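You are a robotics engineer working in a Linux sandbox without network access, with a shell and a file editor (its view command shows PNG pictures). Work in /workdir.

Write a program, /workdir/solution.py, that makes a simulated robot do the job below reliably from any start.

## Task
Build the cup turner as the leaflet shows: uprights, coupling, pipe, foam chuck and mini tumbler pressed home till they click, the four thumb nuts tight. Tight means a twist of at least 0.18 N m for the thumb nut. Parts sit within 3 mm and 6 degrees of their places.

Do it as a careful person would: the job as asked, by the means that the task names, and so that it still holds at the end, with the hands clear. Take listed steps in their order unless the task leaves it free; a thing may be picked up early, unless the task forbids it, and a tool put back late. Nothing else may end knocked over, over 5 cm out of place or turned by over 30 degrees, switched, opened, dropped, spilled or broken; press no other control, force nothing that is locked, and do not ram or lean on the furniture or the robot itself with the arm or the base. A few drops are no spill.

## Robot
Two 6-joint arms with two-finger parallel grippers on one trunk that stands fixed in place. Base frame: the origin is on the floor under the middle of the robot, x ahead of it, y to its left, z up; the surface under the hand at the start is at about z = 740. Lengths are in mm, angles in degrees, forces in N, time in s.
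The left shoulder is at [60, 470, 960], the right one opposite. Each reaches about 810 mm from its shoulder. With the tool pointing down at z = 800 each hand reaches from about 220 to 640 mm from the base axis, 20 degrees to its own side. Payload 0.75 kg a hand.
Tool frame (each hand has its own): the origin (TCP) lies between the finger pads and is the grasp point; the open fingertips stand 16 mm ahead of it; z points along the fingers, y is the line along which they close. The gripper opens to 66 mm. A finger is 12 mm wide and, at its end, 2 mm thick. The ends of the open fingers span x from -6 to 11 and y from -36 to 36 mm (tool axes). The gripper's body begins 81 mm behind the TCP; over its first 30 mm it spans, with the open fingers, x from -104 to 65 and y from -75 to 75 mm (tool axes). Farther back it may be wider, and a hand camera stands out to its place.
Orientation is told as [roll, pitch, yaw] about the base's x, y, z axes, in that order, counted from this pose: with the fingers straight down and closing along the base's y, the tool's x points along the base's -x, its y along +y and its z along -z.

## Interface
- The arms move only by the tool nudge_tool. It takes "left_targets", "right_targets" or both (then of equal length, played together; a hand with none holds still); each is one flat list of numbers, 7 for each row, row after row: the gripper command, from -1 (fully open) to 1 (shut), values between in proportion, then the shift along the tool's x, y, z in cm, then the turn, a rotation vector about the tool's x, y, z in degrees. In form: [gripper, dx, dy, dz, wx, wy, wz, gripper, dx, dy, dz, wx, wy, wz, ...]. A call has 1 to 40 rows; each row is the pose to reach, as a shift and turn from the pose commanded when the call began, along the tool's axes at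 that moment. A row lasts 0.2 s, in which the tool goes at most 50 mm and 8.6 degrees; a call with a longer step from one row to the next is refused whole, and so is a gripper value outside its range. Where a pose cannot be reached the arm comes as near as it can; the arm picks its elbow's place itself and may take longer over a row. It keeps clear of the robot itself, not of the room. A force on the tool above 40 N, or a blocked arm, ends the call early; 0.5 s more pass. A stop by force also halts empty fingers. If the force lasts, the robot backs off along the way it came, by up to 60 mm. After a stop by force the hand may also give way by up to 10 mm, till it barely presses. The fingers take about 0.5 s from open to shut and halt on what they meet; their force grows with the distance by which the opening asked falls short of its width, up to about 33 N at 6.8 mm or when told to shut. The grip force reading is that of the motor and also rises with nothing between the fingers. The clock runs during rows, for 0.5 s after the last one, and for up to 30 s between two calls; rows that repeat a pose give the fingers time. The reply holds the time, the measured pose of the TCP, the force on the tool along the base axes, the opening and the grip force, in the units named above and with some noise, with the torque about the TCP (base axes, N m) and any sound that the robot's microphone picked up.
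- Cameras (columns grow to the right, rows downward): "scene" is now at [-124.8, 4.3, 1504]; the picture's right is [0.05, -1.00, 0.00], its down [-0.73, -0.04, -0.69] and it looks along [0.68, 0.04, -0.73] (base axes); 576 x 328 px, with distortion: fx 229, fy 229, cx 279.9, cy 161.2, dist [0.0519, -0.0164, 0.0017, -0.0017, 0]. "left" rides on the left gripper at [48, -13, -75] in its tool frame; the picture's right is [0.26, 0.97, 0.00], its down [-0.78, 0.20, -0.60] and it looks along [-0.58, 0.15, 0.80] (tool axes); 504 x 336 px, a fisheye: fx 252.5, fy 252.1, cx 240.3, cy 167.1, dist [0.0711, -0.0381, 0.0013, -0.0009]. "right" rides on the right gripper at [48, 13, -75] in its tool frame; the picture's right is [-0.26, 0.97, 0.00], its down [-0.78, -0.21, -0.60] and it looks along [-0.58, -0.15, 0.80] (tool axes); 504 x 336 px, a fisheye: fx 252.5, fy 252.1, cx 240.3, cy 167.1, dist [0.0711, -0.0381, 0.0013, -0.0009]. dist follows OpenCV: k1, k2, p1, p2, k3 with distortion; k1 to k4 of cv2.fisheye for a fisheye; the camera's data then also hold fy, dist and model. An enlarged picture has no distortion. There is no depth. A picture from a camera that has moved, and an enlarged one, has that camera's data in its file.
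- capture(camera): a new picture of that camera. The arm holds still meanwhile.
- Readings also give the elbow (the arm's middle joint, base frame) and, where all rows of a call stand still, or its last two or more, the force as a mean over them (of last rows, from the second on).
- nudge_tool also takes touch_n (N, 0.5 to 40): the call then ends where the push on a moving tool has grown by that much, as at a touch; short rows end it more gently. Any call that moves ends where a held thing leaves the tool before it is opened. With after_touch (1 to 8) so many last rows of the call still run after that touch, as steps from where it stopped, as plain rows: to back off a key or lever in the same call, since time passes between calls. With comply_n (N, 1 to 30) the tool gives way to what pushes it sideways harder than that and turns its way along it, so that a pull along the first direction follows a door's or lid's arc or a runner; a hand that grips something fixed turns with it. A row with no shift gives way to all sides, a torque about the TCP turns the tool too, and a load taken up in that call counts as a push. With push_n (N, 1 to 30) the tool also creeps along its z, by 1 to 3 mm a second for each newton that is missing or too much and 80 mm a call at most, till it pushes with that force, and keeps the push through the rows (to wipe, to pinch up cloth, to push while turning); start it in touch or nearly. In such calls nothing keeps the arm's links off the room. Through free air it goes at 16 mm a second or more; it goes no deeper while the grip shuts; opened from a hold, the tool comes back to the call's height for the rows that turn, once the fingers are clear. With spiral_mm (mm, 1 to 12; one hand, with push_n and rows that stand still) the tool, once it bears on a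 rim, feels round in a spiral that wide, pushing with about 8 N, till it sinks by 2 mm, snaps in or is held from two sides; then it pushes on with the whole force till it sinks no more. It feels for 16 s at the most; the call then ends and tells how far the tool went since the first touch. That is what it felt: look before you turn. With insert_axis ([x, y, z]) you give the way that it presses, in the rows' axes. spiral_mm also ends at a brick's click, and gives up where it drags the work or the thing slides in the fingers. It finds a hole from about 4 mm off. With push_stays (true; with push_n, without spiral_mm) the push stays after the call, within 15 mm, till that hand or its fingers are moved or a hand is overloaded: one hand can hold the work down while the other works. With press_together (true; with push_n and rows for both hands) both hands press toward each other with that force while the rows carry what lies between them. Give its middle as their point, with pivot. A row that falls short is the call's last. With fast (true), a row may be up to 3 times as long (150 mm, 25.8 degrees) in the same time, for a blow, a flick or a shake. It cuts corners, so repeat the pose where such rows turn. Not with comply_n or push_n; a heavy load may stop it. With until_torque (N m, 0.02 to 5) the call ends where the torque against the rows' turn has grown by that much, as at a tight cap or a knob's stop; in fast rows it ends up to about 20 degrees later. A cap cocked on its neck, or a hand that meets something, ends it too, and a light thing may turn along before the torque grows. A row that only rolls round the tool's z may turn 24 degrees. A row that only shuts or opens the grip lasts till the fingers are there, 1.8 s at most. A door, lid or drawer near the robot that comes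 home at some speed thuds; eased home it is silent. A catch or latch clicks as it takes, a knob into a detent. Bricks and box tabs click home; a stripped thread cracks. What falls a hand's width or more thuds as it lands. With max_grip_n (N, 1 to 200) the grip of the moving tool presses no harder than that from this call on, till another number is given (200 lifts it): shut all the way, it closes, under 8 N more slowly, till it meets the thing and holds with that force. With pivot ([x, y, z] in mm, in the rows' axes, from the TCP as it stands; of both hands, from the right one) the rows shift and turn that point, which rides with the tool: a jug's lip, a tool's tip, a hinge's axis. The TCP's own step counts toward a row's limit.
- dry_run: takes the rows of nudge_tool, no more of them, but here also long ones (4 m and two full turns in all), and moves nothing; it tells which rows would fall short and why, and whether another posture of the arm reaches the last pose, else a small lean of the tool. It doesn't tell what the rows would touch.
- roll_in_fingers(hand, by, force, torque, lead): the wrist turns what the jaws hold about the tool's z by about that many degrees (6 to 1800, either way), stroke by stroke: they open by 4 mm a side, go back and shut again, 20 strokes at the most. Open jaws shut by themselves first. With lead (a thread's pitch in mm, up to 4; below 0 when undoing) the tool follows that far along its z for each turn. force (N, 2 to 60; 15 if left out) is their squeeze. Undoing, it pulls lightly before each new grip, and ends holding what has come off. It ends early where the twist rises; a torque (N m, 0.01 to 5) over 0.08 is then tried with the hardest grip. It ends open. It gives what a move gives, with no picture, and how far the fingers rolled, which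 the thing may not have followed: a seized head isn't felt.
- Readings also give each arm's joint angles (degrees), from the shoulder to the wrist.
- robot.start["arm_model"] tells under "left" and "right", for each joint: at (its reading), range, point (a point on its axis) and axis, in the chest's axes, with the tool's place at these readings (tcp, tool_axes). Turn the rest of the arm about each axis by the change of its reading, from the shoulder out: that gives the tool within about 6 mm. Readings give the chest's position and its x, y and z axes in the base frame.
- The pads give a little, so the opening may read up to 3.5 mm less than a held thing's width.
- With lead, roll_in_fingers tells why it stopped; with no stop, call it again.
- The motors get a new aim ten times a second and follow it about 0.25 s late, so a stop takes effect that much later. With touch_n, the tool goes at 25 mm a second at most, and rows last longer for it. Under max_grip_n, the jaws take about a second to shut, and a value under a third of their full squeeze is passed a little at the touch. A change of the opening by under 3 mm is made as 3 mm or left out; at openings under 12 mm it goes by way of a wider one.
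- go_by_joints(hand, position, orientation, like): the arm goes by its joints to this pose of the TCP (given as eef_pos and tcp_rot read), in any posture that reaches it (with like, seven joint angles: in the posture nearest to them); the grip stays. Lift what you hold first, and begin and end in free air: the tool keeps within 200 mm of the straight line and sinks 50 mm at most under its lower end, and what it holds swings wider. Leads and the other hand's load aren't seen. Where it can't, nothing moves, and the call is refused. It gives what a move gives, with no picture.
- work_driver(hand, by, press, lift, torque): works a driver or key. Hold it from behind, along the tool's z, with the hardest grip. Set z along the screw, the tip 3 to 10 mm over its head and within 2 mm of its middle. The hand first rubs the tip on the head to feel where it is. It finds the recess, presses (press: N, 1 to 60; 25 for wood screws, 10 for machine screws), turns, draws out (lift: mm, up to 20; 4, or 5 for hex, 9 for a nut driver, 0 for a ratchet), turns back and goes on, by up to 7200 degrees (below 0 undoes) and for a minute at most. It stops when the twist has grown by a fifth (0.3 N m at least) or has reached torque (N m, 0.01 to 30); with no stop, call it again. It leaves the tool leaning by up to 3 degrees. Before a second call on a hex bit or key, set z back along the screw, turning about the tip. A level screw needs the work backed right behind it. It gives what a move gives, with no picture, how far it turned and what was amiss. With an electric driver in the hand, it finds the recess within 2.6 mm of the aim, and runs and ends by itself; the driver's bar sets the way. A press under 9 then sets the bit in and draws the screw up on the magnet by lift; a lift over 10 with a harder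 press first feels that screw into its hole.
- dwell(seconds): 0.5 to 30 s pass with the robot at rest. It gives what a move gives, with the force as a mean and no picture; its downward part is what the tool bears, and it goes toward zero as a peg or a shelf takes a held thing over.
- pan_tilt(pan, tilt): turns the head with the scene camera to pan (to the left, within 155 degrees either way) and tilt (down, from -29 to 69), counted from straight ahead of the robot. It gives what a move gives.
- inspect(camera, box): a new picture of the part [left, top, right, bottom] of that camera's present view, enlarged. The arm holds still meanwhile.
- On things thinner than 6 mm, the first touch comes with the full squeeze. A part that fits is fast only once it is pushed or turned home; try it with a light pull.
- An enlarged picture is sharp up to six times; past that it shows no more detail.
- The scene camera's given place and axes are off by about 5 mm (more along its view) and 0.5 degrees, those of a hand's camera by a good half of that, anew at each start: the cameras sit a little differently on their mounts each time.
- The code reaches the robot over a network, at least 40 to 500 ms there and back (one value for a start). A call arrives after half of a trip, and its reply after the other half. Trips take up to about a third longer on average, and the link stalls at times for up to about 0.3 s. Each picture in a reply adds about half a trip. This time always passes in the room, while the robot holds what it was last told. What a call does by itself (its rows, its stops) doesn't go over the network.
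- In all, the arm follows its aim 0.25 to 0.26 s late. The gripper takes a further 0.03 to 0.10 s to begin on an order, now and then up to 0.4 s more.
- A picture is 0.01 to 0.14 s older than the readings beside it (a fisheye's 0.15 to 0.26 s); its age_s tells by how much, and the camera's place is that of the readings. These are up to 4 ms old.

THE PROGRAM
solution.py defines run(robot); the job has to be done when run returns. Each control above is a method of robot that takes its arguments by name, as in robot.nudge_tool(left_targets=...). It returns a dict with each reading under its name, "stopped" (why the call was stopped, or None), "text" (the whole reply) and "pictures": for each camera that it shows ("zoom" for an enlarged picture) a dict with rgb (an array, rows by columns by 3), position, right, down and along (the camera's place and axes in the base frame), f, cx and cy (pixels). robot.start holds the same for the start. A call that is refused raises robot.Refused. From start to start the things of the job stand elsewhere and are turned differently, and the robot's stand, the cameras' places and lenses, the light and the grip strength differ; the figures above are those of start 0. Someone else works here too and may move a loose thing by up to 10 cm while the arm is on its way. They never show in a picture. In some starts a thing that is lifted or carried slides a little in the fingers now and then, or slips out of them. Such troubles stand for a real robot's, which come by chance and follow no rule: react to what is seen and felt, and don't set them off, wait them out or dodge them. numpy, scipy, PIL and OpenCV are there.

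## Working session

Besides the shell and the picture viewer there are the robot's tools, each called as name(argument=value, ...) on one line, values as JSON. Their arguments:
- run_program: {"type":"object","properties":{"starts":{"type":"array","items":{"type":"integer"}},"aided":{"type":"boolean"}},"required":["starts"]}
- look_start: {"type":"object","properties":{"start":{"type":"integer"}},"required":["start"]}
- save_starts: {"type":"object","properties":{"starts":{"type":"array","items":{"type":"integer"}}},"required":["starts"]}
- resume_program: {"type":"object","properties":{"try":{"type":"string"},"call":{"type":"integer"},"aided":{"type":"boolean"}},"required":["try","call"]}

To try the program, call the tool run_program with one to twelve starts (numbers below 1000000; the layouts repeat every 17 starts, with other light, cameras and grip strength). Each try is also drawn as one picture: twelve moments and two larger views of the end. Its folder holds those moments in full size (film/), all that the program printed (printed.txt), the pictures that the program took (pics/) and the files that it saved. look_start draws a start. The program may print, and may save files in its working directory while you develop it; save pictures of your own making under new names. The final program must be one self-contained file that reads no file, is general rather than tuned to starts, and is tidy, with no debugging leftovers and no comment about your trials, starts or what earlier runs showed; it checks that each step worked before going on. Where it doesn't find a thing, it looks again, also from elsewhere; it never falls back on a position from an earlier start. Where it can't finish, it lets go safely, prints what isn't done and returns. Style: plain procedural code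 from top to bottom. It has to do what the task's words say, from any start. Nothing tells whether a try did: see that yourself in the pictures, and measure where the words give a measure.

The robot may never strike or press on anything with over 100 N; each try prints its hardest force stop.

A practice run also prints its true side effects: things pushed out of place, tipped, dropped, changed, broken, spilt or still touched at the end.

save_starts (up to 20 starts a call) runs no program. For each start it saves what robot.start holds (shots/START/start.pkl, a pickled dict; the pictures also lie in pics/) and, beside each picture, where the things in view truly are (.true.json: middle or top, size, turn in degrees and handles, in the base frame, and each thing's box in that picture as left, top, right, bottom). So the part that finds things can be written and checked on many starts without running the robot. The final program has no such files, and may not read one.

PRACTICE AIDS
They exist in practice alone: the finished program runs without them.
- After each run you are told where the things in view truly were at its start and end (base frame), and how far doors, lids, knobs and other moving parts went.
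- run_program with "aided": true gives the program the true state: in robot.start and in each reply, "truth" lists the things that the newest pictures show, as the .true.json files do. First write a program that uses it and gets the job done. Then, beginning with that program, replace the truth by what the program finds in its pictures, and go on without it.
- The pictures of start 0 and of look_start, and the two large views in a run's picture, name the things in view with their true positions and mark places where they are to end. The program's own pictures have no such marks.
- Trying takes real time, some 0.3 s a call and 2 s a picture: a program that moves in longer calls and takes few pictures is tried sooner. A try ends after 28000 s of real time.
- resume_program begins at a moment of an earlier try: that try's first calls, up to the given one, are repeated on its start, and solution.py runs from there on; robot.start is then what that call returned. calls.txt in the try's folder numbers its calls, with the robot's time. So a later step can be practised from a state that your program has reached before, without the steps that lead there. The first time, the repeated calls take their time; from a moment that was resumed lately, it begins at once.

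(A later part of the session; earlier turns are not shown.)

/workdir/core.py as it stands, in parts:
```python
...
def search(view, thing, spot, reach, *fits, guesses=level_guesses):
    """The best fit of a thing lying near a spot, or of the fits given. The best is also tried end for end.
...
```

```bash
cd /workdir; awk '/=== SEAT 2/,/=== SEAT 3/' runs/054_start294/log.txt | cut -c1-230; grep -n "PRINT\|>>" runs/053_start285/log.txt | head -8 | cut -c1-260;  grep -n "PRINT\|>>\|=== SEAT" runs/053_start269/log.txt | head -12 | cut -c1-260; sed -n 300,308p runs/053_start285/log.txt | cut -c1-200; sed -n 240,250p runs/053_start285/calls.txt | cut -c1-150
```

```text
[122 325s] === SEAT 2 drip pan
[122 325s] station [410.6 112.1 739.8] base [410.6 112.1 739.8] -89
[122 325s] PLAN drip pan right w 56 firm here tcp [ 496.5 -148.1  774.1] z [0.02, 0.26, -0.97] x [-0.07, -0.96, -0.26] 0.1s
[124 330s]   #126 drip pan right sc 0.55 su 3 [-0.   0.8  1.8 -0.1  0.1  0.1] 0.5s
[126 335s]   settle 2 [-0.8 -0.6 -0.  -0.3  0.2  0.1]
[128 338s]   settle 1 [ 0.9  0.2 -0.2  0.  -0.1 -0. ]
[129 340s]   shut tcp [ 497.4 -147.2  776. ] F [-1.  -0.6 -0.2] M [0.08, -0.09, 0.01] w 54.7 g 33.3
[130 342s] PLAN drip pan right w 56 firm seat tcp [411.4  26.6 787.8] z [-0.0, 0.26, -0.97] x [0.01, -0.97, -0.26] 0.2s
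[132 345s]   #127 base+ right sc 0.44 su 5 [-1.1  1.5  0.5 -0.8 -0.2 -0.4] 0.5s
[133 345s]   #128 base+ scene sc 0.69 su 1 [ 0.4 -0.4 -0.5  0.1  0.1  0.6] 0.5s
[133 345s]   #130 drip pan right+scene sc 0.48 su 2 [-0.   0.8  1.3 -0.4  0.6  0.1] 0.7s
[133 345s]   #132 drip pan right+scene sc 0.44 su 1 [ 0.2  0.9  1.5 -1.9  0.7  0. ] 1.0s
[133 345s]   held seen True [ -2.4  -0.1  -0.9  47.1   0.9 173.6]
[134 351s]   settle 1 [-0.2  0.2 -1.5 -0.   0.1 -0.2]
[135 351s]   #133 base+ right sc 0.57 su 1 [ 0.8  0.1 -1.  -0.  -0.2  0.3] 0.5s
[136 351s]   #134 base+ scene sc 0.72 su 1 [-0.4 -0.5 -0.6  0.1  0.1  0.4] 0.5s
[136 351s]   #136 drip pan right+scene sc 0.52 su 1 [-0.1  0.  -0.6  0.6  0.8  0.1] 0.7s
[136 351s]   #138 drip pan right+scene sc 0.52 su 1 [-0.1  0.1 -0.7  0.8  0.7  0.1] 0.9s
[136 351s]   held seen True [ -0.9  -0.1   0.7  45.7   1.2 174. ]
[137 356s]   settle 1 [-0.7 -0.3  0.3  0.2 -0.   0. ]
[138 356s]   #139 base+ right sc 0.56 su 1 [-0.2 -0.1 -0.2 -0.3 -0.2  0.1] 0.5s
[139 356s]   #140 base+ scene sc 0.71 su 1 [-0.3 -0.1 -0.7  0.1  0.1  0.3] 0.4s
[139 356s]   #142 drip pan right+scene sc 0.48 su 3 [ 0.2  0.2  0.8 -0.5  1.   0.1] 0.6s
[139 356s]   #144 drip pan right+scene sc 0.48 su 2 [ 0.1  0.3  1.5 -1.6  0.8  0. ] 0.9s
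[139 356s]   held seen True [ -1.8  -0.5  -0.5  47.4   1.5 173.5]
[140 361s]   push n2 f0 miss [ 0.1  1.8  2.2  0.  -0.1  0.1] tcp [410.4  29.  790.6] F [ 5.6  6.9 -2.5]
[141 363s]   push n2 f0 miss [-0.5  1.3  1.1 -0.1  0.2  0.2] tcp [409.9  28.6 786.7] F [-1.  -1.   5.5]
[142 364s]   work_in left 0.4 tcp [411.5  29.9 792.6] F [-6.1 -7.5  0.1] M [0.02, -0.05, 0.0] w 54.7 g 33.1
[145 367s]   #145 base+ right sc 0.56 su 1 [ 0.2  0.8 -1.  -0.2  0.2  0.1] 0.5s
[145 367s]   #146 drip pan right sc 0.57 su 1 [ 0.   0.2  1.6  1.7  0.7 -0. ] 0.5s
[145 367s]   look_in_seat True 0.57 [-0.5 -0.1  0.  -0.7  1.7 -0. ]
[145 367s] SAVED 3 real 696 cpu 122 {'real_nudge_tool': 305, 'n_nudge_tool': 89, 'real_pan_tilt': 2, 'n_pan_tilt': 1, 'real_capture': 2, 'n_capture': 1, 'real_inspect': 114, 'n_inspect': 54}
[145 367s] === SEAT 3 motor upright
265:[193 395s] PRINT Setback: the motor upright was not reached, as something is in the hand's way.
292:[223 443s]   >> nudge_tool None ['heard: snap']
304:[235 465s]   >> nudge_tool stopped in row 5 (left hand): the held thing left the tool; the commanded pose is now the measured one ['stopped in row 5 (left hand): the held thing left the tool; the commanded pose is now the measured one'] ('left', [670.9, 42
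305:[235 465s] PRINT Setback: the move was stopped: stopped in row 5 (left hand): the held thing left the tool; the commanded pose is now the measured one.
334:[274 547s] PRINT Setback: the pipe upright is not where it was.
349:[295 582s] PRINT Setback: the pipe upright is not where it was.
371:[328 644s] PRINT Setback: no grip on the pipe upright leads to its place.
379:[343 676s] PRINT Setback: no grip on the pipe upright leads to its place.
150:[68 92s] === SEAT 0 cord peg
185:[108 199s] === SEAT 1 cord peg
211:[132 235s] === SEAT 2 drip pan
237:[157 270s] === SEAT 3 motor upright
245:[164 287s]   >> nudge_tool stopped in row 6 (left hand): the held thing left the tool; the commanded pose is now the measured one ['stopped in row 6 (left hand): the held thing left the tool; the commanded pose is now the measured one'] ('left', [635.1, 35
246:[164 287s] PRINT Setback: the move was stopped: stopped in row 6 (left hand): the held thing left the tool; the commanded pose is now the measured one.
277:[213 379s] PRINT Setback: the motor upright is not where it was.
317:[270 495s] PRINT Setback: the motor upright is not where it was.
346:[316 582s] PRINT Setback: the motor upright is not where it was.
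376:[365 670s] PRINT Setback: the motor upright was not found.
415:[420 784s] PRINT Setback: the motor upright was not reached, as something is in the hand's way.
460:[482 912s] PRINT Setback: the motor upright is not where it was.
[229 457s]   settle 1 [1.1 0.6 0.2 0.1 0.  0.1]
[232 461s]   settle 2 [-0.2 -0.9 -0.2 -0.3  0.1  0.1]
[233 462s]   shut tcp [682.7 466.8 836.1] F [5.8 0.1 0.1] M [-0.05, 0.13, 0.02] w 19.1 g 27.9
[234 464s] PLAN pipe upright left w 20 firm seat tcp [458.2 167.1 832.9] z [0.26, 0.0, -0.97] x [-0.97, -0.0, -0.26] 0.1s
[235 465s]   >> nudge_tool stopped in row 5 (left hand): the held thing left the tool; the commanded pose is now the measured one ['stopped in row 5 (left hand): the held thing left the tool; the comm
[235 465s] PRINT Setback: the move was stopped: stopped in row 5 (left hand): the held thing left the tool; the commanded pose is now the measured one.
[240 473s]   #170 left tray scene sc 0.77 su 2 [-1.5 -0.1 -0.2 -0.1  0.1 -0. ] 0.2s
[241 473s]   #171 right tray scene sc 0.87 su 1 [-1.6 -0.2 -0.2  0.1  0.  -0.1] 0.2s
[245 473s]   #172 search pipe upright scene sc 0.21 su 0 ov 0.21 [691.1 428.2 774.7] up [1.0, -0.0, 0.01] 1.4s
240 473.1 s inspect
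241 473.4 s inspect
242 473.8 s inspect
243 474.0 s inspect
244 474.2 s inspect
245 474.5 s inspect
246 476.1 s inspect
247 477.9 s inspect
248 479.7 s inspect
249 480.9 s inspect
250 482.3 s inspect
```

```bash
cd /workdir; grep -n "drip pan\|PAN_X\|pan" src/c_parts.py | cut -c1-220; grep -n "search motor upright" runs/053_start269/log.txt | sed -n 9,30p | cut -c1-200
```

```text
6:MOTOR_X, PIPE_X, PAN_X, PEG_X, PEG_Y = -125.0, -8.0, 85.0, -65.5, 48.0
19:                   box(sorted((PAN_X + s * 56.8, PAN_X + s * 61.8)), (-21.6, 21.6), (BASE_TOP, 26)),
20:                   box((PAN_X - 39.6, PAN_X + 39.6), sorted((s * 30, s * 35)), (BASE_TOP, 26))]
57:    "drip pan": solid([prism("z", rounded(55, 28, 5), 0, 18), prism("z", rounded(53, 26, 3), 2, 18, True)]),
77:SYMMETRY = {"left tray": 2, "right tray": 2, "drip pan": 2, "motor upright": 2, "pipe upright": 2, "motor clamp": 2, "pipe clamp": 2,
87:    "drip pan": [UPRIGHT, INVERTED, ON_EDGE, ON_FACE], "cord peg": [ON_FACE, UPRIGHT], "pipe": [(1, 0, 0.015)],
102:    "right tray": [("drip pan", shift(-50, -50, 9)), ("foam chuck", shift(-95, 38, 35) @ LYING),
110:[52 92s]   #109 search motor upright scene sc 0.17 su 5 ov 0.12 [410.5 334.5 797.1] up [-0.09, 1.0, 0.02] 1.6s
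111:[53 92s]   #110 search motor upright scene sc 0.28 su 3 ov 0.06 [508.3 -79.1 810.6] up [0.06, 1.0, -0.0] 1.6s
112:[54 92s]   #111 search motor upright scene sc 0.27 su 2 ov 0.09 [544.2 -25.9 776.6] up [1.0, -0.04, 0.0] 1.6s
113:[55 92s]   #112 search motor upright scene sc 0.06 su 0 ov 0.04 [ 742.8 -512.   813.6] up [-0.01, 0.01, 1.0] 1.6s
114:[56 92s]   #113 search motor upright scene sc 0.06 su 0 ov 0.04 [ 742.4 -512.1  813.7] up [-0.02, 0.0, 1.0] 1.5s
241:[160 279s]   #158 search motor upright left sc 0.42 su -11 ov 0.11 [645.4 346.  827.4] up [0.01, 0.0, 1.0] 1.2s
249:[174 295s]   #161 search motor upright scene sc 0.24 su 1 ov 0.29 [617.2 386.9 835.1] up [-0.01, -0.03, 1.0] 1.1s
250:[175 295s]   #162 search motor upright scene sc 0.22 su 1 ov 0.32 [633.3 393.  820.8] up [-0.0, -0.03, 1.0] 1.2s
251:[176 295s]   #163 search motor upright scene sc 0.25 su 1 ov 0.30 [617.1 386.4 835.2] up [-0.02, -0.03, 1.0] 1.3s
252:[177 295s]   #164 search motor upright scene sc 0.18 su 1 ov 0.42 [662.8 406.5 777.7] up [1.0, 0.01, -0.03] 1.4s
253:[178 295s]   #165 search motor upright scene sc 0.25 su 0 ov 0.09 [ 283.8 -114.   811. ] up [-0.0, 1.0, -0.01] 1.2s
254:[179 295s]   #166 search motor upright scene sc 0.26 su 1 ov 0.10 [ 281.9 -113.6  810.7] up [0.04, 1.0, 0.0] 1.4s
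255:[180 295s]   #167 search motor upright scene sc 0.22 su 3 ov 0.12 [319.4  44.1 777.7] up [1.0, 0.06, 0.0] 1.3s
256:[181 295s]   #168 search motor upright scene sc 0.20 su 0 ov 0.11 [317.4  -0.6 777.1] up [1.0, 0.01, 0.02] 1.5s
257:[182 295s]   #169 search motor upright scene sc 0.24 su 1 ov 0.06 [314.3 -41.5 780. ] up [1.0, 0.04, -0.01] 1.4s
258:[183 295s]   #170 search motor upright scene sc 0.24 su 1 ov 0.05 [283.9 -94.3 811. ] up [-0.01, 1.0, -0.02] 1.3s
259:[186 316s]   #171 search motor upright left sc 0.20 su 0 ov 0.13 [643.5 375.  822.9] up [-0.01, -0.01, 1.0] 2.0s
260:[187 316s]   #172 search motor upright left sc 0.27 su 0 ov 0.02 [625.8 410.7 798. ] up [0.02, 1.0, -0.01] 1.6s
261:[191 328s]   #173 search motor upright left sc 0.28 su 2 ov 0.14 [341.4  46.9 776.6] up [1.0, -0.02, 0.03] 2.4s
262:[192 328s]   #174 search motor upright left sc 0.31 su 1 ov 0.17 [349.   73.6 777. ] up [1.0, 0.03, 0.02] 2.1s
263:[196 339s]   #175 search motor upright right sc 0.43 su 2 ov 0.16 [378.8   1.2 776.4] up [1.0, -0.06, 0.01] 2.6s
264:[197 339s]   #176 search motor upright right sc 0.17 su 0 ov 0.17 [ 429.2 -136.6  834.8] up [0.01, -0.01, 1.0] 2.2s
```

```bash
cd /workdir; cat src/e_arms.py; cat > /tmp/w1.py <<'E'
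import glob,re,numpy as np,collections
np.set_printoptions(suppress=True,precision=1,linewidth=150)
D=collections.defaultdict(list)
for f in sorted(glob.glob('/workdir/runs/05[1-4]_*/log.txt')):
    last=None
    for l in open(f):
        if '=== SEAT' in l: seat=l.split('SEAT')[1].strip().split(' ',1)[1]
        m=re.search(r'tcp \[([^\]]*)\]',l)
        if '  push n' in l: last=np.array(m[1].split(),float)
        if 'work_in left' in l and last is not None:
            d=np.array(m[1].split(),float)-last; D[seat].append(d); last=None
            if d[2]>3.5 and seat in('drip pan','motor','motor clamp','pipe clamp','cord peg'): print(f[14:26],seat,d)
for k,v in D.items(): v=np.array(v); print(k,len(v),'mean',v.mean(0),'sd',v.std(0),'max',np.abs(v).max(0))
E
python /tmp/w1.py; grep -ho "drip pan middle \[[^]]*\]" /dev/null; ls runs/054_start294
```

```text
# ---------------------------------------------------------------- the arms

SHOULDERS = {"left": np.array([60.0, 470, 960]), "right": np.array([60.0, -470, 960])}
UPPER_ARM, FOREARM, HAND = np.array([60.0, 0, 300]), 300.0, 199.8
JOINT_LOW, JOINT_HIGH = np.array([-130, -80, 24, -140, 16, -164]), np.array([130, 63, 165, 140, 119, 164])
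STIFFNESS = np.array([2.5, 6, 8, 1.4, 2, 0.27])                  # N m for a degree
JOINT_SCATTER = np.array([0.08, 0.15, 0.12, 0.1, 0.12, 0.12])
FLANGE, DOWN = spin(Y, 90), np.diag([-1.0, 1, -1])


def arm_poses(hand, q):
    """The tool's pose, the elbow and the wrist for one set of joint angles or many."""
    R = spin(Z, q[..., 0]) @ spin(Y, q[..., 1])
    elbow = SHOULDERS[hand] + R @ UPPER_ARM
    R = R @ spin(Y, q[..., 2] - 90)
    wrist = elbow + FOREARM * R[..., 0]
    R = R @ spin(X, q[..., 3]) @ spin(Y, q[..., 4]) @ spin(X, q[..., 5]) @ FLANGE
    return pose(R, wrist + HAND * R[..., 2]), elbow, wrist


def joints_for(hand, T):
    """Joint angles for one tool pose or many; beyond reach the arm is stretched toward it."""
    x, y, z = (T[..., :3, 3] - HAND * T[..., :3, 2] - SHOULDERS[hand]).T
    out, upper = np.hypot(x, y), norm(UPPER_ARM)
    span = np.hypot(out, z)
    rise = np.arctan2(z, out) + np.arccos(np.clip((upper ** 2 + span ** 2 - FOREARM ** 2) / (2 * upper * span), -1, 1))
    waist = np.degrees(np.arctan2(y, x))
    shoulder = np.degrees(np.arctan2(UPPER_ARM[2], UPPER_ARM[0]) - rise)
    dip = np.degrees(np.arctan2(upper * np.sin(rise) - z, out - upper * np.cos(rise)))
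    M = spin(Y, -dip) @ spin(Z, -waist) @ T[..., :3, :3] @ FLANGE.T
    wrist = np.degrees([np.arctan2(M[..., 1, 0], -M[..., 2, 0]), np.arccos(np.clip(M[..., 0, 0], -1, 1)),
                        np.arctan2(M[..., 0, 1], M[..., 0, 2])])
    return np.stack([waist, shoulder, dip - shoulder + 90, *wrist], -1)


def joint_room(q):
    """Degrees left to the nearest joint limit."""
    return np.minimum(q - JOINT_LOW, JOINT_HIGH - q).min(-1)


def friction_band(hand, q):
    """A joint comes to rest in a band beside its aim: the band's middle and half its width."""
    T, elbow, wrist = arm_poses(hand, q)
    lever = 0.83 * elbow + 1.02 * wrist + 0.4 * T[..., :3, 3] - 2.25 * SHOULDERS[hand]
    load = 9.81e-3 * (lever * spin(Z, q[..., 0])[..., 0]).sum(-1)[..., None] * np.eye(6)[1]
    return [0, 0.23, 0.34, 0, 0, 0] + 0.142 * load, arms[hand]["friction"] + 0.099 * load


def read_pose(reply, hand):
    return pose(Rotation.from_euler("xyz", reply[hand + "_tcp_rot"], degrees=True).as_matrix() @ DOWN, reply[hand + "_eef_pos"])


def joints(hand):
    """The true joint angles: the readings and their calibrated offsets."""
    return arms[hand]["read"] + arms[hand]["offsets"]


def tool_pose(hand):
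    return arm_poses(hand, joints(hand))[0]


def listen(reply):
    """Counts the clicks of parts that go home and the pops of parts that come out again."""
    for line in reply["text"].splitlines():
        if line.startswith("heard"):
            world["clicks"] += line.count("snap") + line.count("click")
            world["pops"] += line.count("pop")
    return reply


def take_readings(reply):
    listen(reply)
    for hand, arm in arms.items():
        arm.update(read=joints_for(hand, read_pose(reply, hand)), opening=reply[hand + "_gripper_width"],
                   squeeze=reply[hand + "_grip_force"], twist=read_pose(reply, hand)[:3, 2] @ reply[hand + "_wrist_torque"],
                   force=np.array(reply.get(hand + "_mean force", reply[hand + "_force"])))
        if arm["held"]:
            put(arm["held"], tool_pose(hand) @ arm["held"]["in hand"])
    return reply


def resting_aim(hand, q):
    """The aim at which the joints stay at q and press on nothing."""
    return q - arms[hand]["offsets"] - friction_band(hand, q)[0]


def forget_aim(hand):
    """After the robot has moved by itself, its aim is taken to lie in the middle of the friction band."""
    arms[hand].update(aim=resting_aim(hand, joints(hand)), trust=0.0)


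def send(aims):
    """Runs rows of joint aims for one hand or both. The last aim of the shorter list is held."""
    count = max(len(rows) for rows in aims.values())
    aims = {hand: np.vstack([arms[hand]["aim"], rows] + [rows[-1]] * (count - len(rows))) for hand, rows in aims.items()}
    tools = [arm_poses(hand, rows)[0] for hand, rows in aims.items()]
    steps = np.array([to_vector(inverse(T[:-1]) @ T[1:]) for T in tools])
    splits = np.maximum(norm(steps[..., :3]) / 47, norm(steps[..., 3:]) / 8.2).max(0).astype(int) + 1
    places = np.concatenate([k + np.arange(1, n + 1) / n for k, n in enumerate(splits)])
    for chunk in np.array_split(places, np.ceil(len(places) / 40)):
        targets, ends = {}, {}
        for hand, rows in aims.items():
            q = np.array([np.interp(chunk, np.arange(count + 1), column) for column in rows.T]).T
            v = to_vector(inverse(arm_poses(hand, arms[hand]["aim"])[0]) @ arm_poses(hand, q)[0])
            targets[hand + "_targets"] = np.c_[np.full(len(q), arms[hand]["grip"]), v[:, :3] / 10, v[:, 3:]].ravel().tolist()
            ends[hand] = q[-1]
        reply = take_readings(world["robot"].nudge_tool(**targets))
        for hand in aims:
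            arms[hand].update(aim=ends[hand], trust=arms[hand]["trust"] * (hand + " hand out of reach" not in reply["text"]))
        if reply["stopped"]:
            for hand in aims:
                forget_aim(hand)
            raise Setback(f"the move was stopped: {reply['stopped']}")
    return reply


def paced(hand, path, speed):
    """Rows along a path of joint angles, at up to speed mm/s and gentle at both ends."""
    T = arm_poses(hand, path)[0]
    steps = to_vector(inverse(T[:-1]) @ T[1:])
    turns = np.maximum(norm(steps[:, 3:]), 0.7 * np.abs(np.diff(path, axis=0)).max(1))
    rows = np.r_[0, np.cumsum(np.maximum(norm(steps[:, :3]) / (0.2 * speed), turns / min(7.5, speed / 12)) + 1e-6)]
    weights = np.r_[0.5, np.ones(int(rows[-1])), 0.5] if rows[-1] > 0.5 else np.ones(1)
    return np.array([np.interp(np.cumsum(weights) / weights.sum() * rows[-1], rows, column) for column in path.T]).T


def aims_for(hand, rows):
    """Aims that lead each joint through its friction to the wanted angles."""
    steps = np.diff(np.vstack([joints(hand), rows]), axis=0)
    way = np.sign(steps) * (np.abs(steps) > 0.035 / len(rows))
    return resting_aim(hand, rows) + way * friction_band(hand, rows)[1], way[-1]


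def follow(hand, path, speed, free=True):
    """Moves along a path of joint angles. In free air it learns from where the joints end."""
    arm, rows = arms[hand], paced(hand, path, speed)
    aims, way = aims_for(hand, rows)
    send({hand: np.vstack([aims, aims[-1], resting_aim(hand, rows[-1])])})
    if free:
        miss = joints(hand) - rows[-1]
        arm["aim"] = arm["aim"] + miss * (1 - 0.7 * arm["trust"])
        arm["friction"] = np.clip(arm["friction"] - 0.12 * arm["trust"] * way * np.clip(miss, -0.3, 0.3), 0.03, 0.8)
        arm["trust"] = min(arm["trust"] + 0.5, 1)


def straight_line(hand, start, end):
    step = step_between(start, end, np.zeros(3))
    shares = np.linspace(0, 1, int(max(norm(step[:3]) / 8, norm(step[3:]) / 3)) + 2)
    return joints_for(hand, moved(start, start[:3, 3], shares[:, None] * step))


def glide(hand, target, speed=100, free=True):
    path = straight_line(hand, tool_pose(hand), target)
    if joint_room(path).min() < min(-7, joint_room(path[0]) - 1) or np.abs(np.diff(path, axis=0)).max() > 25:
        raise Setback("the arm can't go there in a straight line")
    follow(hand, path, speed, free)


def joint_rates(hand, point):
    """The step of a point of the tool for a degree of each joint, as columns."""
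    T = arm_poses(hand, joints(hand) + 0.01 * np.r_[np.zeros((1, 6)), np.eye(6)])[0]
    return np.array([step_between(T[0], turned, point) for turned in T[1:]]).T / 0.01


def settle(hand, target, point, way, across=0.5, along=1.2):
    """Brings a point of the tool to its place within tolerances across and along a way.
    Every joint that moves adds an error of its own, so the last corrections use as few joints as will do."""
    weights = np.diag([1 / across] * 3 + [1 / 1.0] * 3)
    weights[:3, :3] -= np.outer(way, way) * (1 / across - 1 / along)
    for attempt in range(9):
        miss = step_between(tool_pose(hand), target, point)
        if norm(weights @ miss) < 1 + 0.1 * attempt:
            return
        if norm(miss[:3]) > 5 or norm(miss[3:]) > 3:
            if attempt > 1:
                raise Setback("something is in the hand's way")
            glide(hand, target, 70)
            continue
        rates, choices = weights @ joint_rates(hand, point), []
        for used in list(itertools.product((0, 1), repeat=6))[1:]:
            change = np.linalg.solve((rates * used).T @ (rates * used) + np.eye(6), (rates * used).T @ weights @ miss)
            choices.append((np.hypot(norm(weights @ miss - rates @ change), np.linalg.norm(rates * used * JOINT_SCATTER)), change))
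        follow(hand, joints(hand) + np.outer([0, 1], min(choices, key=lambda choice: choice[0])[1]), 60)


def strain(hand, point, force):
    """How far the joints' aims must lead for a point of the tool to push with a force."""
    return np.degrees(joint_rates(hand, point)[:3].T @ force) / 1000 / STIFFNESS


def push_aim(hand, point, force):
    """The aim at which a point of the tool pushes with a force from where it is."""
    lead = strain(hand, point, force)
    return resting_aim(hand, joints(hand)) + lead + friction_band(hand, joints(hand))[1] * np.clip(lead / 0.2, -1, 1)


def stay(hand, relaxed=False):
    """Holds still while the fingers move or the strain is taken off. No harm can come of that, so a stop is only a delay."""
    for _ in range(3):
        with contextlib.suppress(Setback):
            send({hand: [resting_aim(hand, joints(hand)) if relaxed else arms[hand]["aim"]] * 2})
            return


def roll(hand, by, opening, step=23, **options):
    """Sets the fingers and turns the last joint alone; tells whether the turn was stopped."""
    arm = arms[hand]
    arm["grip"] = 1 - opening / 33
    rows = [(arm["grip"], 0, 0, 0, 0, 0, angle) for angle in np.linspace(0, by, int(abs(by) / step) + 2)]
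    reply = take_readings(world["robot"].nudge_tool(**{hand + "_targets": np.ravel(rows).tolist()}, **options))
    arm["aim"][5] += by
    if reply["stopped"]:
        arm.update(aim=arm["read"], trust=0.0)
        stay(hand, relaxed=True)
    return bool(reply["stopped"])


def set_opening(hand, opening):
    """Opens the fingers to a width; 0 shuts them with their whole force."""
    arms[hand]["grip"] = float(np.clip(1 - opening / 33, -1, 1))
    stay(hand)
054_start294 drip pan [1.6 1.3 5.9]
054_start296 cord peg [1.1 1.1 5.4]
054_start296 cord peg [1.2 2.1 8.8]
cord peg 67 mean [0.  0.  0.6] sd [0.3 0.4 1.3] max [1.2 2.1 8.8]
drip pan 29 mean [0.  0.1 0.3] sd [0.4 0.3 1.1] max [1.6 1.3 5.9]
motor upright 31 mean [-0.1  0.1 -0. ] sd [0.4 1.  0.6] max [1.5 5.4 3.1]
pipe upright 28 mean [-0.2 -0.1  0.1] sd [0.2 0.1 0.2] max [0.5 0.4 1. ]
motor 18 mean [-0.1 -0.1  0.2] sd [0.2 0.1 0.1] max [0.5 0.3 0.4]
motor clamp 18 mean [-0.1 -0.1  0.1] sd [0.1 0.1 0.2] max [0.4 0.3 0.5]
washer 72 mean [-0.1  0.   0.1] sd [0.1 0.2 0.4] max [0.4 0.9 2.7]
thumb nut 72 mean [-0.1 -0.   0.1] sd [0.2 0.1 0.2] max [1.2 0.3 1.1]
coupling 19 mean [-0.1 -0.2  0.1] sd [0.3 0.3 0.3] max [1.3 1.  1. ]
pipe 23 mean [-0.4 -0.6  0.3] sd [0.7 0.8 1. ] max [2.4 2.4 2.7]
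pipe clamp 18 mean [-0.1 -0.   0. ] sd [0.2 0.2 0.1] max [0.4 0.4 0.3]
foam chuck 18 mean [-0.  -0.3  0.1] sd [0.1 0.1 0.2] max [0.3 0.5 0.7]
tumbler 24 mean [ 0.1 -0.4  0. ] sd [0.5 0.4 0.3] max [1.6 1.1 0.9]
__pycache__
calls.txt
core_used.py
film
film.png
log.txt
ov
pics
printed.txt
solution.py
state_0.pkl
state_1.pkl
state_2.pkl
state_3.pkl
state_4.pkl
state_5.pkl
```

```bash
cd /workdir; awk '/=== SEAT 0/,/=== SEAT 2/' runs/054_start296/log.txt | grep -v "#" | cut -c1-200; sed -n 136,146p runs/054_start294/calls.txt | cut -c1-400
```

```text
[58 125s] === SEAT 0 cord peg
[58 125s] station [410.   16.  739.3] base [523.   -8.8 739.3] 62
[61 178s]   settle 1 [ 0.5  0.9  1.8  0.1 -0.   0.1]
[69 188s]   settle 7 [-0.4  0.2  1.2  0.  -0.2  0.2]
[70 190s]   shut tcp [ 506.4 -139.1  767.4] F [ 0.2 -0.2 -0. ] M [-0.18, -0.09, 0.0] w 34.2 g 29.5
[76 202s] station [410.   16.  739.3] base [412.2 -11.3 739.3] -54
[79 209s]   settle 1 [ 0.7  0.3  1.3  0.1 -0.  -0.2]
[81 212s]   settle 1 [-0.4 -0.2  0.2  0.1 -0.  -0.1]
[82 213s]   shut tcp [369.2 -35.9 767.2] F [-1.7 -2.3  0.1] M [0.08, 0.24, 0.06] w 34.2 g 29.1
[88 222s] station [409.8  15.5 739.3] base [409.8  15.5 739.3] -90
[88 222s] PLAN cord peg right w 8 firm here tcp [ 486.7 -418.3  815.8] z [0.13, 0.48, -0.87] x [0.23, 0.84, 0.5] 0.8s
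[92 234s]   settle 2 [-0.1 -0.1  1.3 -0.  -0.2 -0.3]
[94 236s]   settle 1 [ 0.8  0.1  0.4 -0.1 -0.2 -0.2]
[95 238s]   shut tcp [ 485.7 -418.1  815.9] F [ 2.5  0.  -0.2] M [-0.01, -0.03, -0.03] w 6.6 g 29.3
[96 240s] PLAN cord peg right w 8 firm seat tcp [456.4  74.8 812.6] z [0.13, 0.48, -0.87] x [0.23, 0.84, 0.5] 1.2s
[98 246s]   held seen True [ -0.1   1.6   0.4   7.4   0.2 -13. ]
[103 253s]   settle 5 [-0.9 -0.3  0.2  0.3 -0.1  0.1]
[104 253s]   held seen True [ -0.1   1.6   0.3   7.4   0.2 -13. ]
[105 255s]   push n2 f0 miss [-0.3 -0.5 -1.6 -0.4 -0.  -0.1] tcp [455.4  74.  821.3] F [-2.1 -3.4  1.8]
[106 256s]   push n2 f0 miss [-0.3 -0.4 -2.4 -0.1  0.4  0. ] tcp [455.9  73.9 813.9] F [-1.9 -2.   1. ]
[107 258s]   push n2 f0 miss [-0.2  0.2  2.3 -0.   0.4  0. ] tcp [455.9  74.3 811.2] F [-6.5 -8.3  5.7]
[108 259s]   push n2 f0 miss [ 0.9  1.7  6.  -0.  -0.3  0.4] tcp [456.3  75.8 813.7] F [ 1.8  1.3 -1.3]
[109 260s]   push n2 f4 miss [ 0.4  0.8  1.6 -0.1  0.1  0.1] tcp [456.3  75.  812.8] F [ 8.3  9.6 -1.5]
[110 261s]   push n2 f4 miss [ 1.   1.1  3.9  0.  -0.1 -0.1] tcp [456.6  75.2 811.7] F [7.1 7.2 0.4]
[111 262s]   push n1 f8 miss [-0.1  0.4  4.1 -0.   0.   0.1] tcp [455.7  74.5 813.3] F [-2.1 -2.8 -1.5]
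[112 264s]   work_in left 3.4 tcp [456.8  75.6 818.7] F [-4.6 -7.1 -0.2] M [0.01, 0.02, -0.05] w 6.6 g 29.2
[115 266s]   look_in_seat True 0.74 [-0.  -0.  -0.  -0.   0.1  0. ]
[115 266s] SAVED 1 real 501 cpu 95 {'real_nudge_tool': 180, 'n_nudge_tool': 66, 'real_pan_tilt': 1, 'n_pan_tilt': 1, 'real_capture': 1, 'n_capture': 1, 'real_inspect': 92, 'n_inspect': 47}
[115 266s] === SEAT 1 cord peg
[115 266s] station [409.8  15.3 739.3] base [409.8  15.3 739.3] -90
[115 266s] PLAN cord peg right w 8 firm here tcp [ 485.5 -452.3  817.3] z [0.13, 0.22, -0.97] x [0.49, 0.83, 0.26] 1.2s
[118 276s]   settle 1 [-0.2 -0.6 -0.3 -0.2  0.4 -0.1]
[122 281s]   settle 3 [-0.4 -0.2  0.3 -0.3  0.2  0.2]
[123 282s]   shut tcp [ 484.1 -452.5  817.9] F [ 0.8  0.2 -0.1] M [-0.04, -0.13, -0.07] w 6.6 g 28.8
[124 284s] PLAN cord peg right w 8 firm seat tcp [362.   75.7 814. ] z [0.0, 0.25, -0.97] x [0.0, 0.97, 0.25] 1.5s
[126 290s]   held seen True [  9.4  -2.4   2.9 -38.5  -0.1 145. ]
[129 295s]   settle 3 [-0.3  0.1 -1.1 -0.   0.4  0.1]
[130 295s]   held seen True [  9.3  -2.4   2.9 -38.5  -0.1 145. ]
[131 297s]   push n2 f0 miss [ 0.8 -1.2  3.6  0.1  0.  -0.1] tcp [362.8  74.5 827.9] F [ 6.5 10.9 -1.6]
[132 301s]   push n13 f4 miss [-0.3 -2.8 -3.  -0.4  0.2 -0.1] tcp [362.   73.4 824. ] F [ 6.   9.7 -1.8]
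[133 302s]   push n2 f4 miss [-0.1 -1.8 -5.1 -0.3  0.2 -0.1] tcp [362.2  74.3 816.4] F [ -5.3 -10.    0.1]
[134 303s]   push n2 f4 miss [ 0.3  0.9  1.7  0.4  0.2 -0.2] tcp [362.6  76.2 813. ] F [ 3.2  3.5 10.6]
[135 304s]   work_in left 0.4 tcp [363.8  78.3 821.8] F [-6.  -9.  -0.7] M [0.0, -0.03, 0.02] w 6.6 g 28.6
[138 307s]   look_in_seat True 0.67 [-0.4 -0.4  0.  -0.4  0.3  0.1]
[138 307s] SAVED 2 real 562 cpu 102 {'real_nudge_tool': 226, 'n_nudge_tool': 85, 'real_pan_tilt': 1, 'n_pan_tilt': 1, 'real_capture': 1, 'n_capture': 1, 'real_inspect': 99, 'n_inspect': 51}
[138 307s] === SEAT 2 drip pan
136 352.1 s inspect
137 355.9 s nudge_tool
138 356.3 s inspect
139 357.4 s inspect
140 361.1 s nudge_tool
141 362.6 s nudge_tool
142 363.9 s nudge_tool
143 365.4 s nudge_tool
144 367.4 s nudge_tool
145 367.9 s inspect
146 373.9 s nudge_tool
```

```bash
cd /workdir; for f in runs/05[0-4]_*/log.txt; do awk -v f=$f '/=== SEAT 2/,/=== SEAT 3/ {if ($0 ~ /look_in_seat/) print substr(f,6,13), prev, "|", $0; prev=$0}' $f; done | sed 's/\[[0-9]* [0-9]*s\]//g' | cut -c1-200
```

```text
051_start218/    #116 drip pan right sc 0.59 su 3 [ 0.7  0.8  2.2  0.7 -0.3 -0.3] 0.4s |    look_in_seat True 0.59 [-0.9  0.8  0.   0.3  0.7 -0.3]
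051_start222/    #116 drip pan right sc 0.56 su 0 [ 0.1 -0.  -0.3 -0.   0.7 -0.2] 0.3s |    look_in_seat True 0.56 [ 0.  -0.   0.  -0.7 -0.  -0.2]
051_start223/    #94 drip pan right sc 0.65 su 0 [-0.2 -0.1  0.2 -0.2  1.1  0.1] 0.3s |    look_in_seat True 0.65 [ 0.1 -0.4  0.  -1.1 -0.3  0.1]
051_start224/    #111 drip pan right sc 0.65 su 6 [-1.2 -1.   2.2 -1.   0.6  0.5] 0.5s |    look_in_seat True 0.65 [ 1.2 -1.3  0.  -0.6 -1.   0.5]
051_start226/    #112 drip pan right sc 0.53 su 0 [-0.2  0.1 -0.2 -0.2 -0.5 -0.2] 0.3s |    look_in_seat True 0.53 [-0.  -0.1 -0.   0.5 -0.2 -0.2]
051_start227/    #97 drip pan right sc 0.66 su 4 [-0.2  1.2 -0.1 -1.5 -1.3 -0.1] 0.4s |    look_in_seat True 0.66 [-1.   0.   0.   1.3 -1.5 -0.1]
051_start230/    #109 drip pan right sc 0.62 su 2 [-0.1 -1.1 -0.1 -0.4 -0.3  0. ] 0.5s |    look_in_seat True 0.62 [ 1.1  0.   0.   0.3 -0.4  0. ]
052_start237/    #98 drip pan right sc 0.62 su 1 [-0.3 -0.1 -0.7 -0.6  0.8  0.5] 0.3s |    look_in_seat True 0.62 [ 0.2 -0.5  0.  -0.8 -0.6  0.5]
052_start238/    #111 drip pan right sc 0.62 su 0 [ 0.1 -0.  -0.5 -0.   0.5 -0. ] 0.2s |    look_in_seat True 0.62 [ 0.  -0.   0.  -0.5 -0.  -0. ]
052_start242/    #128 drip pan right sc 0.53 su 0 [-0.  -0.1 -0.4  0.3  0.3  0.3] 0.3s |    look_in_seat True 0.53 [ 0.  -0.1  0.  -0.3  0.2  0.3]
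052_start245/    #116 drip pan right sc 0.60 su 1 [-0.6 -0.2 -1.8 -0.1  0.8  0.1] 0.2s |    look_in_seat True 0.60 [ 0.2 -0.7  0.  -0.8 -0.1  0.1]
052_start246/    #108 drip pan right sc 0.61 su 0 [-0.1  0.1 -0.2 -0.2  0.5  0.2] 0.2s |    look_in_seat True 0.61 [-0.  -0.2  0.  -0.5 -0.2  0.2]
052_start249/    #111 drip pan right sc 0.64 su 0 [ 0.2  0.2 -0.3 -0.  -0.7 -0.5] 0.3s |    look_in_seat True 0.64 [-0.2  0.3  0.   0.7 -0.  -0.5]
053_start260/    #154 drip pan right sc 0.51 su 2 [-0.9 -0.1 -0.8  0.2  1.8  0.1] 0.3s |    look_in_seat True 0.51 [ 0.  -1.1  0.  -1.8  0.2  0.1]
053_start262/    #163 drip pan right sc 0.52 su 3 [ 0.3  0.4  0.8  2.8 -0.3 -0.1] 0.2s |    look_in_seat True 0.52 [-0.8  0.4  0.   0.3  2.8 -0.1]
053_start265/    #162 drip pan right sc 0.60 su 7 [-0.2 -1.8 -0.  -0.2  0.9  0.3] 0.2s |    look_in_seat True 0.60 [ 1.8 -0.3  0.  -0.9 -0.2  0.3]
053_start267/    #140 drip pan right sc 0.66 su 0 [-0.2 -0.1 -0.2 -0.3  1.1  0.2] 0.2s |    look_in_seat True 0.66 [ 0.1 -0.4  0.  -1.1 -0.3  0.2]
053_start268/    #167 drip pan right sc 0.52 su 1 [ 0.1 -0.5 -0.  -0.4  0.1 -0.5] 0.2s |    look_in_seat True 0.52 [-0.5 -0.1  0.   0.1  0.4 -0.5]
053_start269/    #156 drip pan right sc 0.53 su 0 [-0.2  0.3 -0.9  0.6  0.  -0.3] 0.2s |    look_in_seat True 0.53 [-0.4 -0.2  0.  -0.   0.6 -0.3]
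053_start270/    #155 drip pan right sc 0.59 su 2 [-0.1  0.3  2.   1.9  0.5  0. ] 0.2s |    look_in_seat True 0.59 [-0.6 -0.2  0.  -0.5  1.9  0. ]
053_start285/    #151 drip pan right sc 0.54 su 1 [-0.3  0.3 -0.6 -0.3  0.1 -0.6] 0.2s |    look_in_seat True 0.54 [ 0.3  0.3  0.   0.1  0.3 -0.6]
054_start262/    #150 drip pan right sc 0.56 su 4 [-0.4  1.1 -1.1 -0.   1.5 -0.4] 0.4s |    look_in_seat True 0.56 [-1.1 -0.6  0.  -1.5 -0.1 -0.4]
054_start269/    #162 drip pan right sc 0.61 su 8 [-1.1 -1.7 -0.4  0.5  0.2  0.5] 0.4s |    look_in_seat True 0.61 [ 1.6 -1.1 -0.  -0.2  0.5  0.5]
054_start285/    #164 drip pan right sc 0.55 su 2 [-0.8  0.4 -0.6 -0.2  0.1 -0.2] 0.5s |    look_in_seat True 0.55 [ 0.4  0.8  0.   0.1  0.2 -0.2]
054_start294/    #146 drip pan right sc 0.57 su 1 [ 0.   0.2  1.6  1.7  0.7 -0. ] 0.5s |    look_in_seat True 0.57 [-0.5 -0.1  0.  -0.7  1.7 -0. ]
054_start296/    #149 drip pan right sc 0.60 su 1 [ 0.5  0.2  0.1 -0.1  0.1 -0.6] 0.4s |    look_in_seat True 0.60 [-0.2  0.5 -0.  -0.1 -0.1 -0.6]
054_start300/    #143 drip pan right sc 0.68 su 0 [ 0.   0.   0.1 -0.2 -0.6  0. ] 0.4s |    look_in_seat True 0.68 [ 0.   0.1  0.   0.6 -0.2  0. ]
054_start302/    #150 drip pan right sc 0.58 su 1 [-0.   0.4 -0.5  0.  -1.1 -0.8] 0.5s |    look_in_seat True 0.58 [ 0.4 -0.1  0.  -1.1 -0.  -0.8]
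054_start303/    #158 drip pan right sc 0.61 su 2 [ 1.   0.2 -0.5  0.2 -0.2 -0.2] 0.4s |    look_in_seat True 0.61 [-0.2  1.1  0.   0.2  0.2 -0.2]
```

```bash
cd /workdir; ls runs/053_start270 runs/053_start270/film; cat /tmp/ends.py; for r in 053_start270 051_start218 051_start224 053_start262; do echo $r; awk '/=== SEAT 2/,/=== SEAT 3/' runs/$r/log.txt | grep "push n\|work_in\|held seen\|PLAN\|settle" | tail -7 | cut -c1-170; done
```

```text
runs/053_start270:
__pycache__
calls.txt
core_used.py
film
film.png
log.txt
ov
pics
printed.txt
solution.py
state_0.pkl
state_1.pkl
state_10.pkl
state_11.pkl
state_12.pkl
state_13.pkl
state_14.pkl
state_15.pkl
state_16.pkl
state_17.pkl
state_18.pkl
state_19.pkl
state_2.pkl
state_20.pkl
state_3.pkl
state_4.pkl
state_5.pkl
state_6.pkl
state_7.pkl
state_8.pkl
state_9.pkl

runs/053_start270/film:
00_0s.png
01_49s.png
02_102s.png
03_170s.png
04_269s.png
05_416s.png
06_678s.png
07_837s.png
08_1039s.png
09_1288s.png
10_1591s.png
11_1880s.png
import cv2,numpy as np,glob,sys
ims=[]
for d in sorted(glob.glob(f'/workdir/runs/{sys.argv[1]}_start*')):
    f=sorted(glob.glob(d+'/film/*'))[-1]; im=cv2.imread(f); h,w=im.shape[:2]
    c=cv2.resize(im[int(h*.38):int(h*.72),int(w*.22):int(w*.78)],(640,222),interpolation=cv2.INTER_CUBIC)
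    cv2.putText(c,d.split('start')[-1],(3,16),0,0.6,(0,255,255),2); ims.append(c)
ims+=[np.zeros_like(ims[0])]*(-len(ims)%2)
cv2.imwrite('/tmp/m.jpg',np.vstack([np.hstack(ims[i:i+2]) for i in range(0,len(ims),2)]))
053_start270
[116 243s]   settle 3 [ 0.2 -0.1 -0.4 -0.4 -0.   0.2]
[118 246s] PLAN drip pan right w 56 firm seat tcp [301.9   3.5 786.5] z [0.0, -0.01, -1.0] x [-0.0, 1.0, -0.01] 0.1s
[121 250s]   held seen True [-0.1 -0.  -1.4 -0.4 -0.4  0.1]
[123 255s]   settle 2 [-0.3 -0.5 -1.5 -0.3  0.2  0. ]
[125 255s]   held seen True [-0.3  0.2 -1.4  0.2 -0.   0.3]
[126 259s]   push n2 f0 miss [-0.9  0.8 -0.1 -0.2  0.   0.1] tcp [300.3   3.5 785.3] F [1.  2.2 3.1]
[127 260s]   work_in left 0.7 tcp [300.    3.  785.5] F [0.3 0.4 0. ] M [-0.04, 0.01, 0.0] w 54.8 g 32.7
051_start218
[131 306s] PLAN drip pan right w 56 firm seat tcp [ 357.2 -127.3  786.5] z [0.0, 0.0, -1.0] x [0.01, 1.0, 0.0] 0.2s
[134 309s]   held seen True [-0.1  0.  -0.4 -0.4  0.1  0.2]
[136 316s]   settle 2 [ 0.5 -0.5  1.1 -0.6  0.   0.1]
[138 316s]   held seen True [ 0.5  0.2 -0.3  0.2 -0.6 -0.2]
[139 321s]   push n2 f0 miss [0.4 1.  1.8 0.1 0.  0.3] tcp [ 357.1 -125.9  791.2] F [ 4.5  4.2 -1.6]
[140 322s]   push n2 f0 miss [-0.1 -0.5  0.2  0.  -0.3 -0.2] tcp [ 356.4 -127.4  786.4] F [0.5 0.9 2.6]
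[141 323s]   work_in left 0.1 tcp [ 356.3 -127.5  786.4] F [1.5 0.4 0.4] M [-0.15, 0.02, 0.08] w 54.9 g 33.6
051_start224
[135 246s]   settle 1 [ 0.2 -0.1  1.9 -0.1  0.1 -0. ]
[137 246s]   held seen True [   6.2   -0.1    1.4    0.7    0.5 -179.5]
[139 251s]   settle 2 [-0.8 -0.3  0.5 -0.1  0.1 -0.1]
[141 251s]   held seen True [   5.6   -0.3    1.6    0.3    0.7 -179.3]
[142 256s]   push n2 f0 miss [-0.1  1.  -1.7  0.2 -0.  -0.1] tcp [309.8 -73.6 790.1] F [0.7 0.8 1.3]
[143 257s]   push n2 f0 miss [ 0.2  1.5  1.9  0.3 -0.3  0.1] tcp [310.  -73.2 788.8] F [-0.5 -0.4  7.3]
[144 258s]   work_in left -0.3 tcp [310.2 -73.3 788.8] F [-1.4 -2.4  1.1] M [0.01, 0.01, -0.05] w 54.7 g 33.2
053_start262
[137 251s]   settle 0 [-0.4  0.1  0.1  0.1  0.  -0.2]
[139 255s] PLAN drip pan right w 56 firm seat tcp [411.5 -73.7 787.3] z [0.0, 0.0, -1.0] x [0.01, 1.0, 0.0] 0.1s
[142 258s]   held seen True [  7.9  -0.2  -0.4  -1.9   1.  179.7]
[143 261s]   settle 1 [-0.3 -1.  -0.3 -0.1 -0.   0. ]
[145 261s]   held seen True [   5.4   -0.    -0.     0.4    0.7 -179.8]
[146 264s]   push n2 f0 miss [-0.4  1.1  1.6  0.4 -0.2  0.3] tcp [411.2 -72.4 786.2] F [-0.9 -2.2  1.8]
[147 265s]   work_in left 0.5 tcp [410.9 -72.5 786.3] F [ 0.1  0.3 -1.5] M [0.1, -0.11, 0.01] w 54.8 g 32.9
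```

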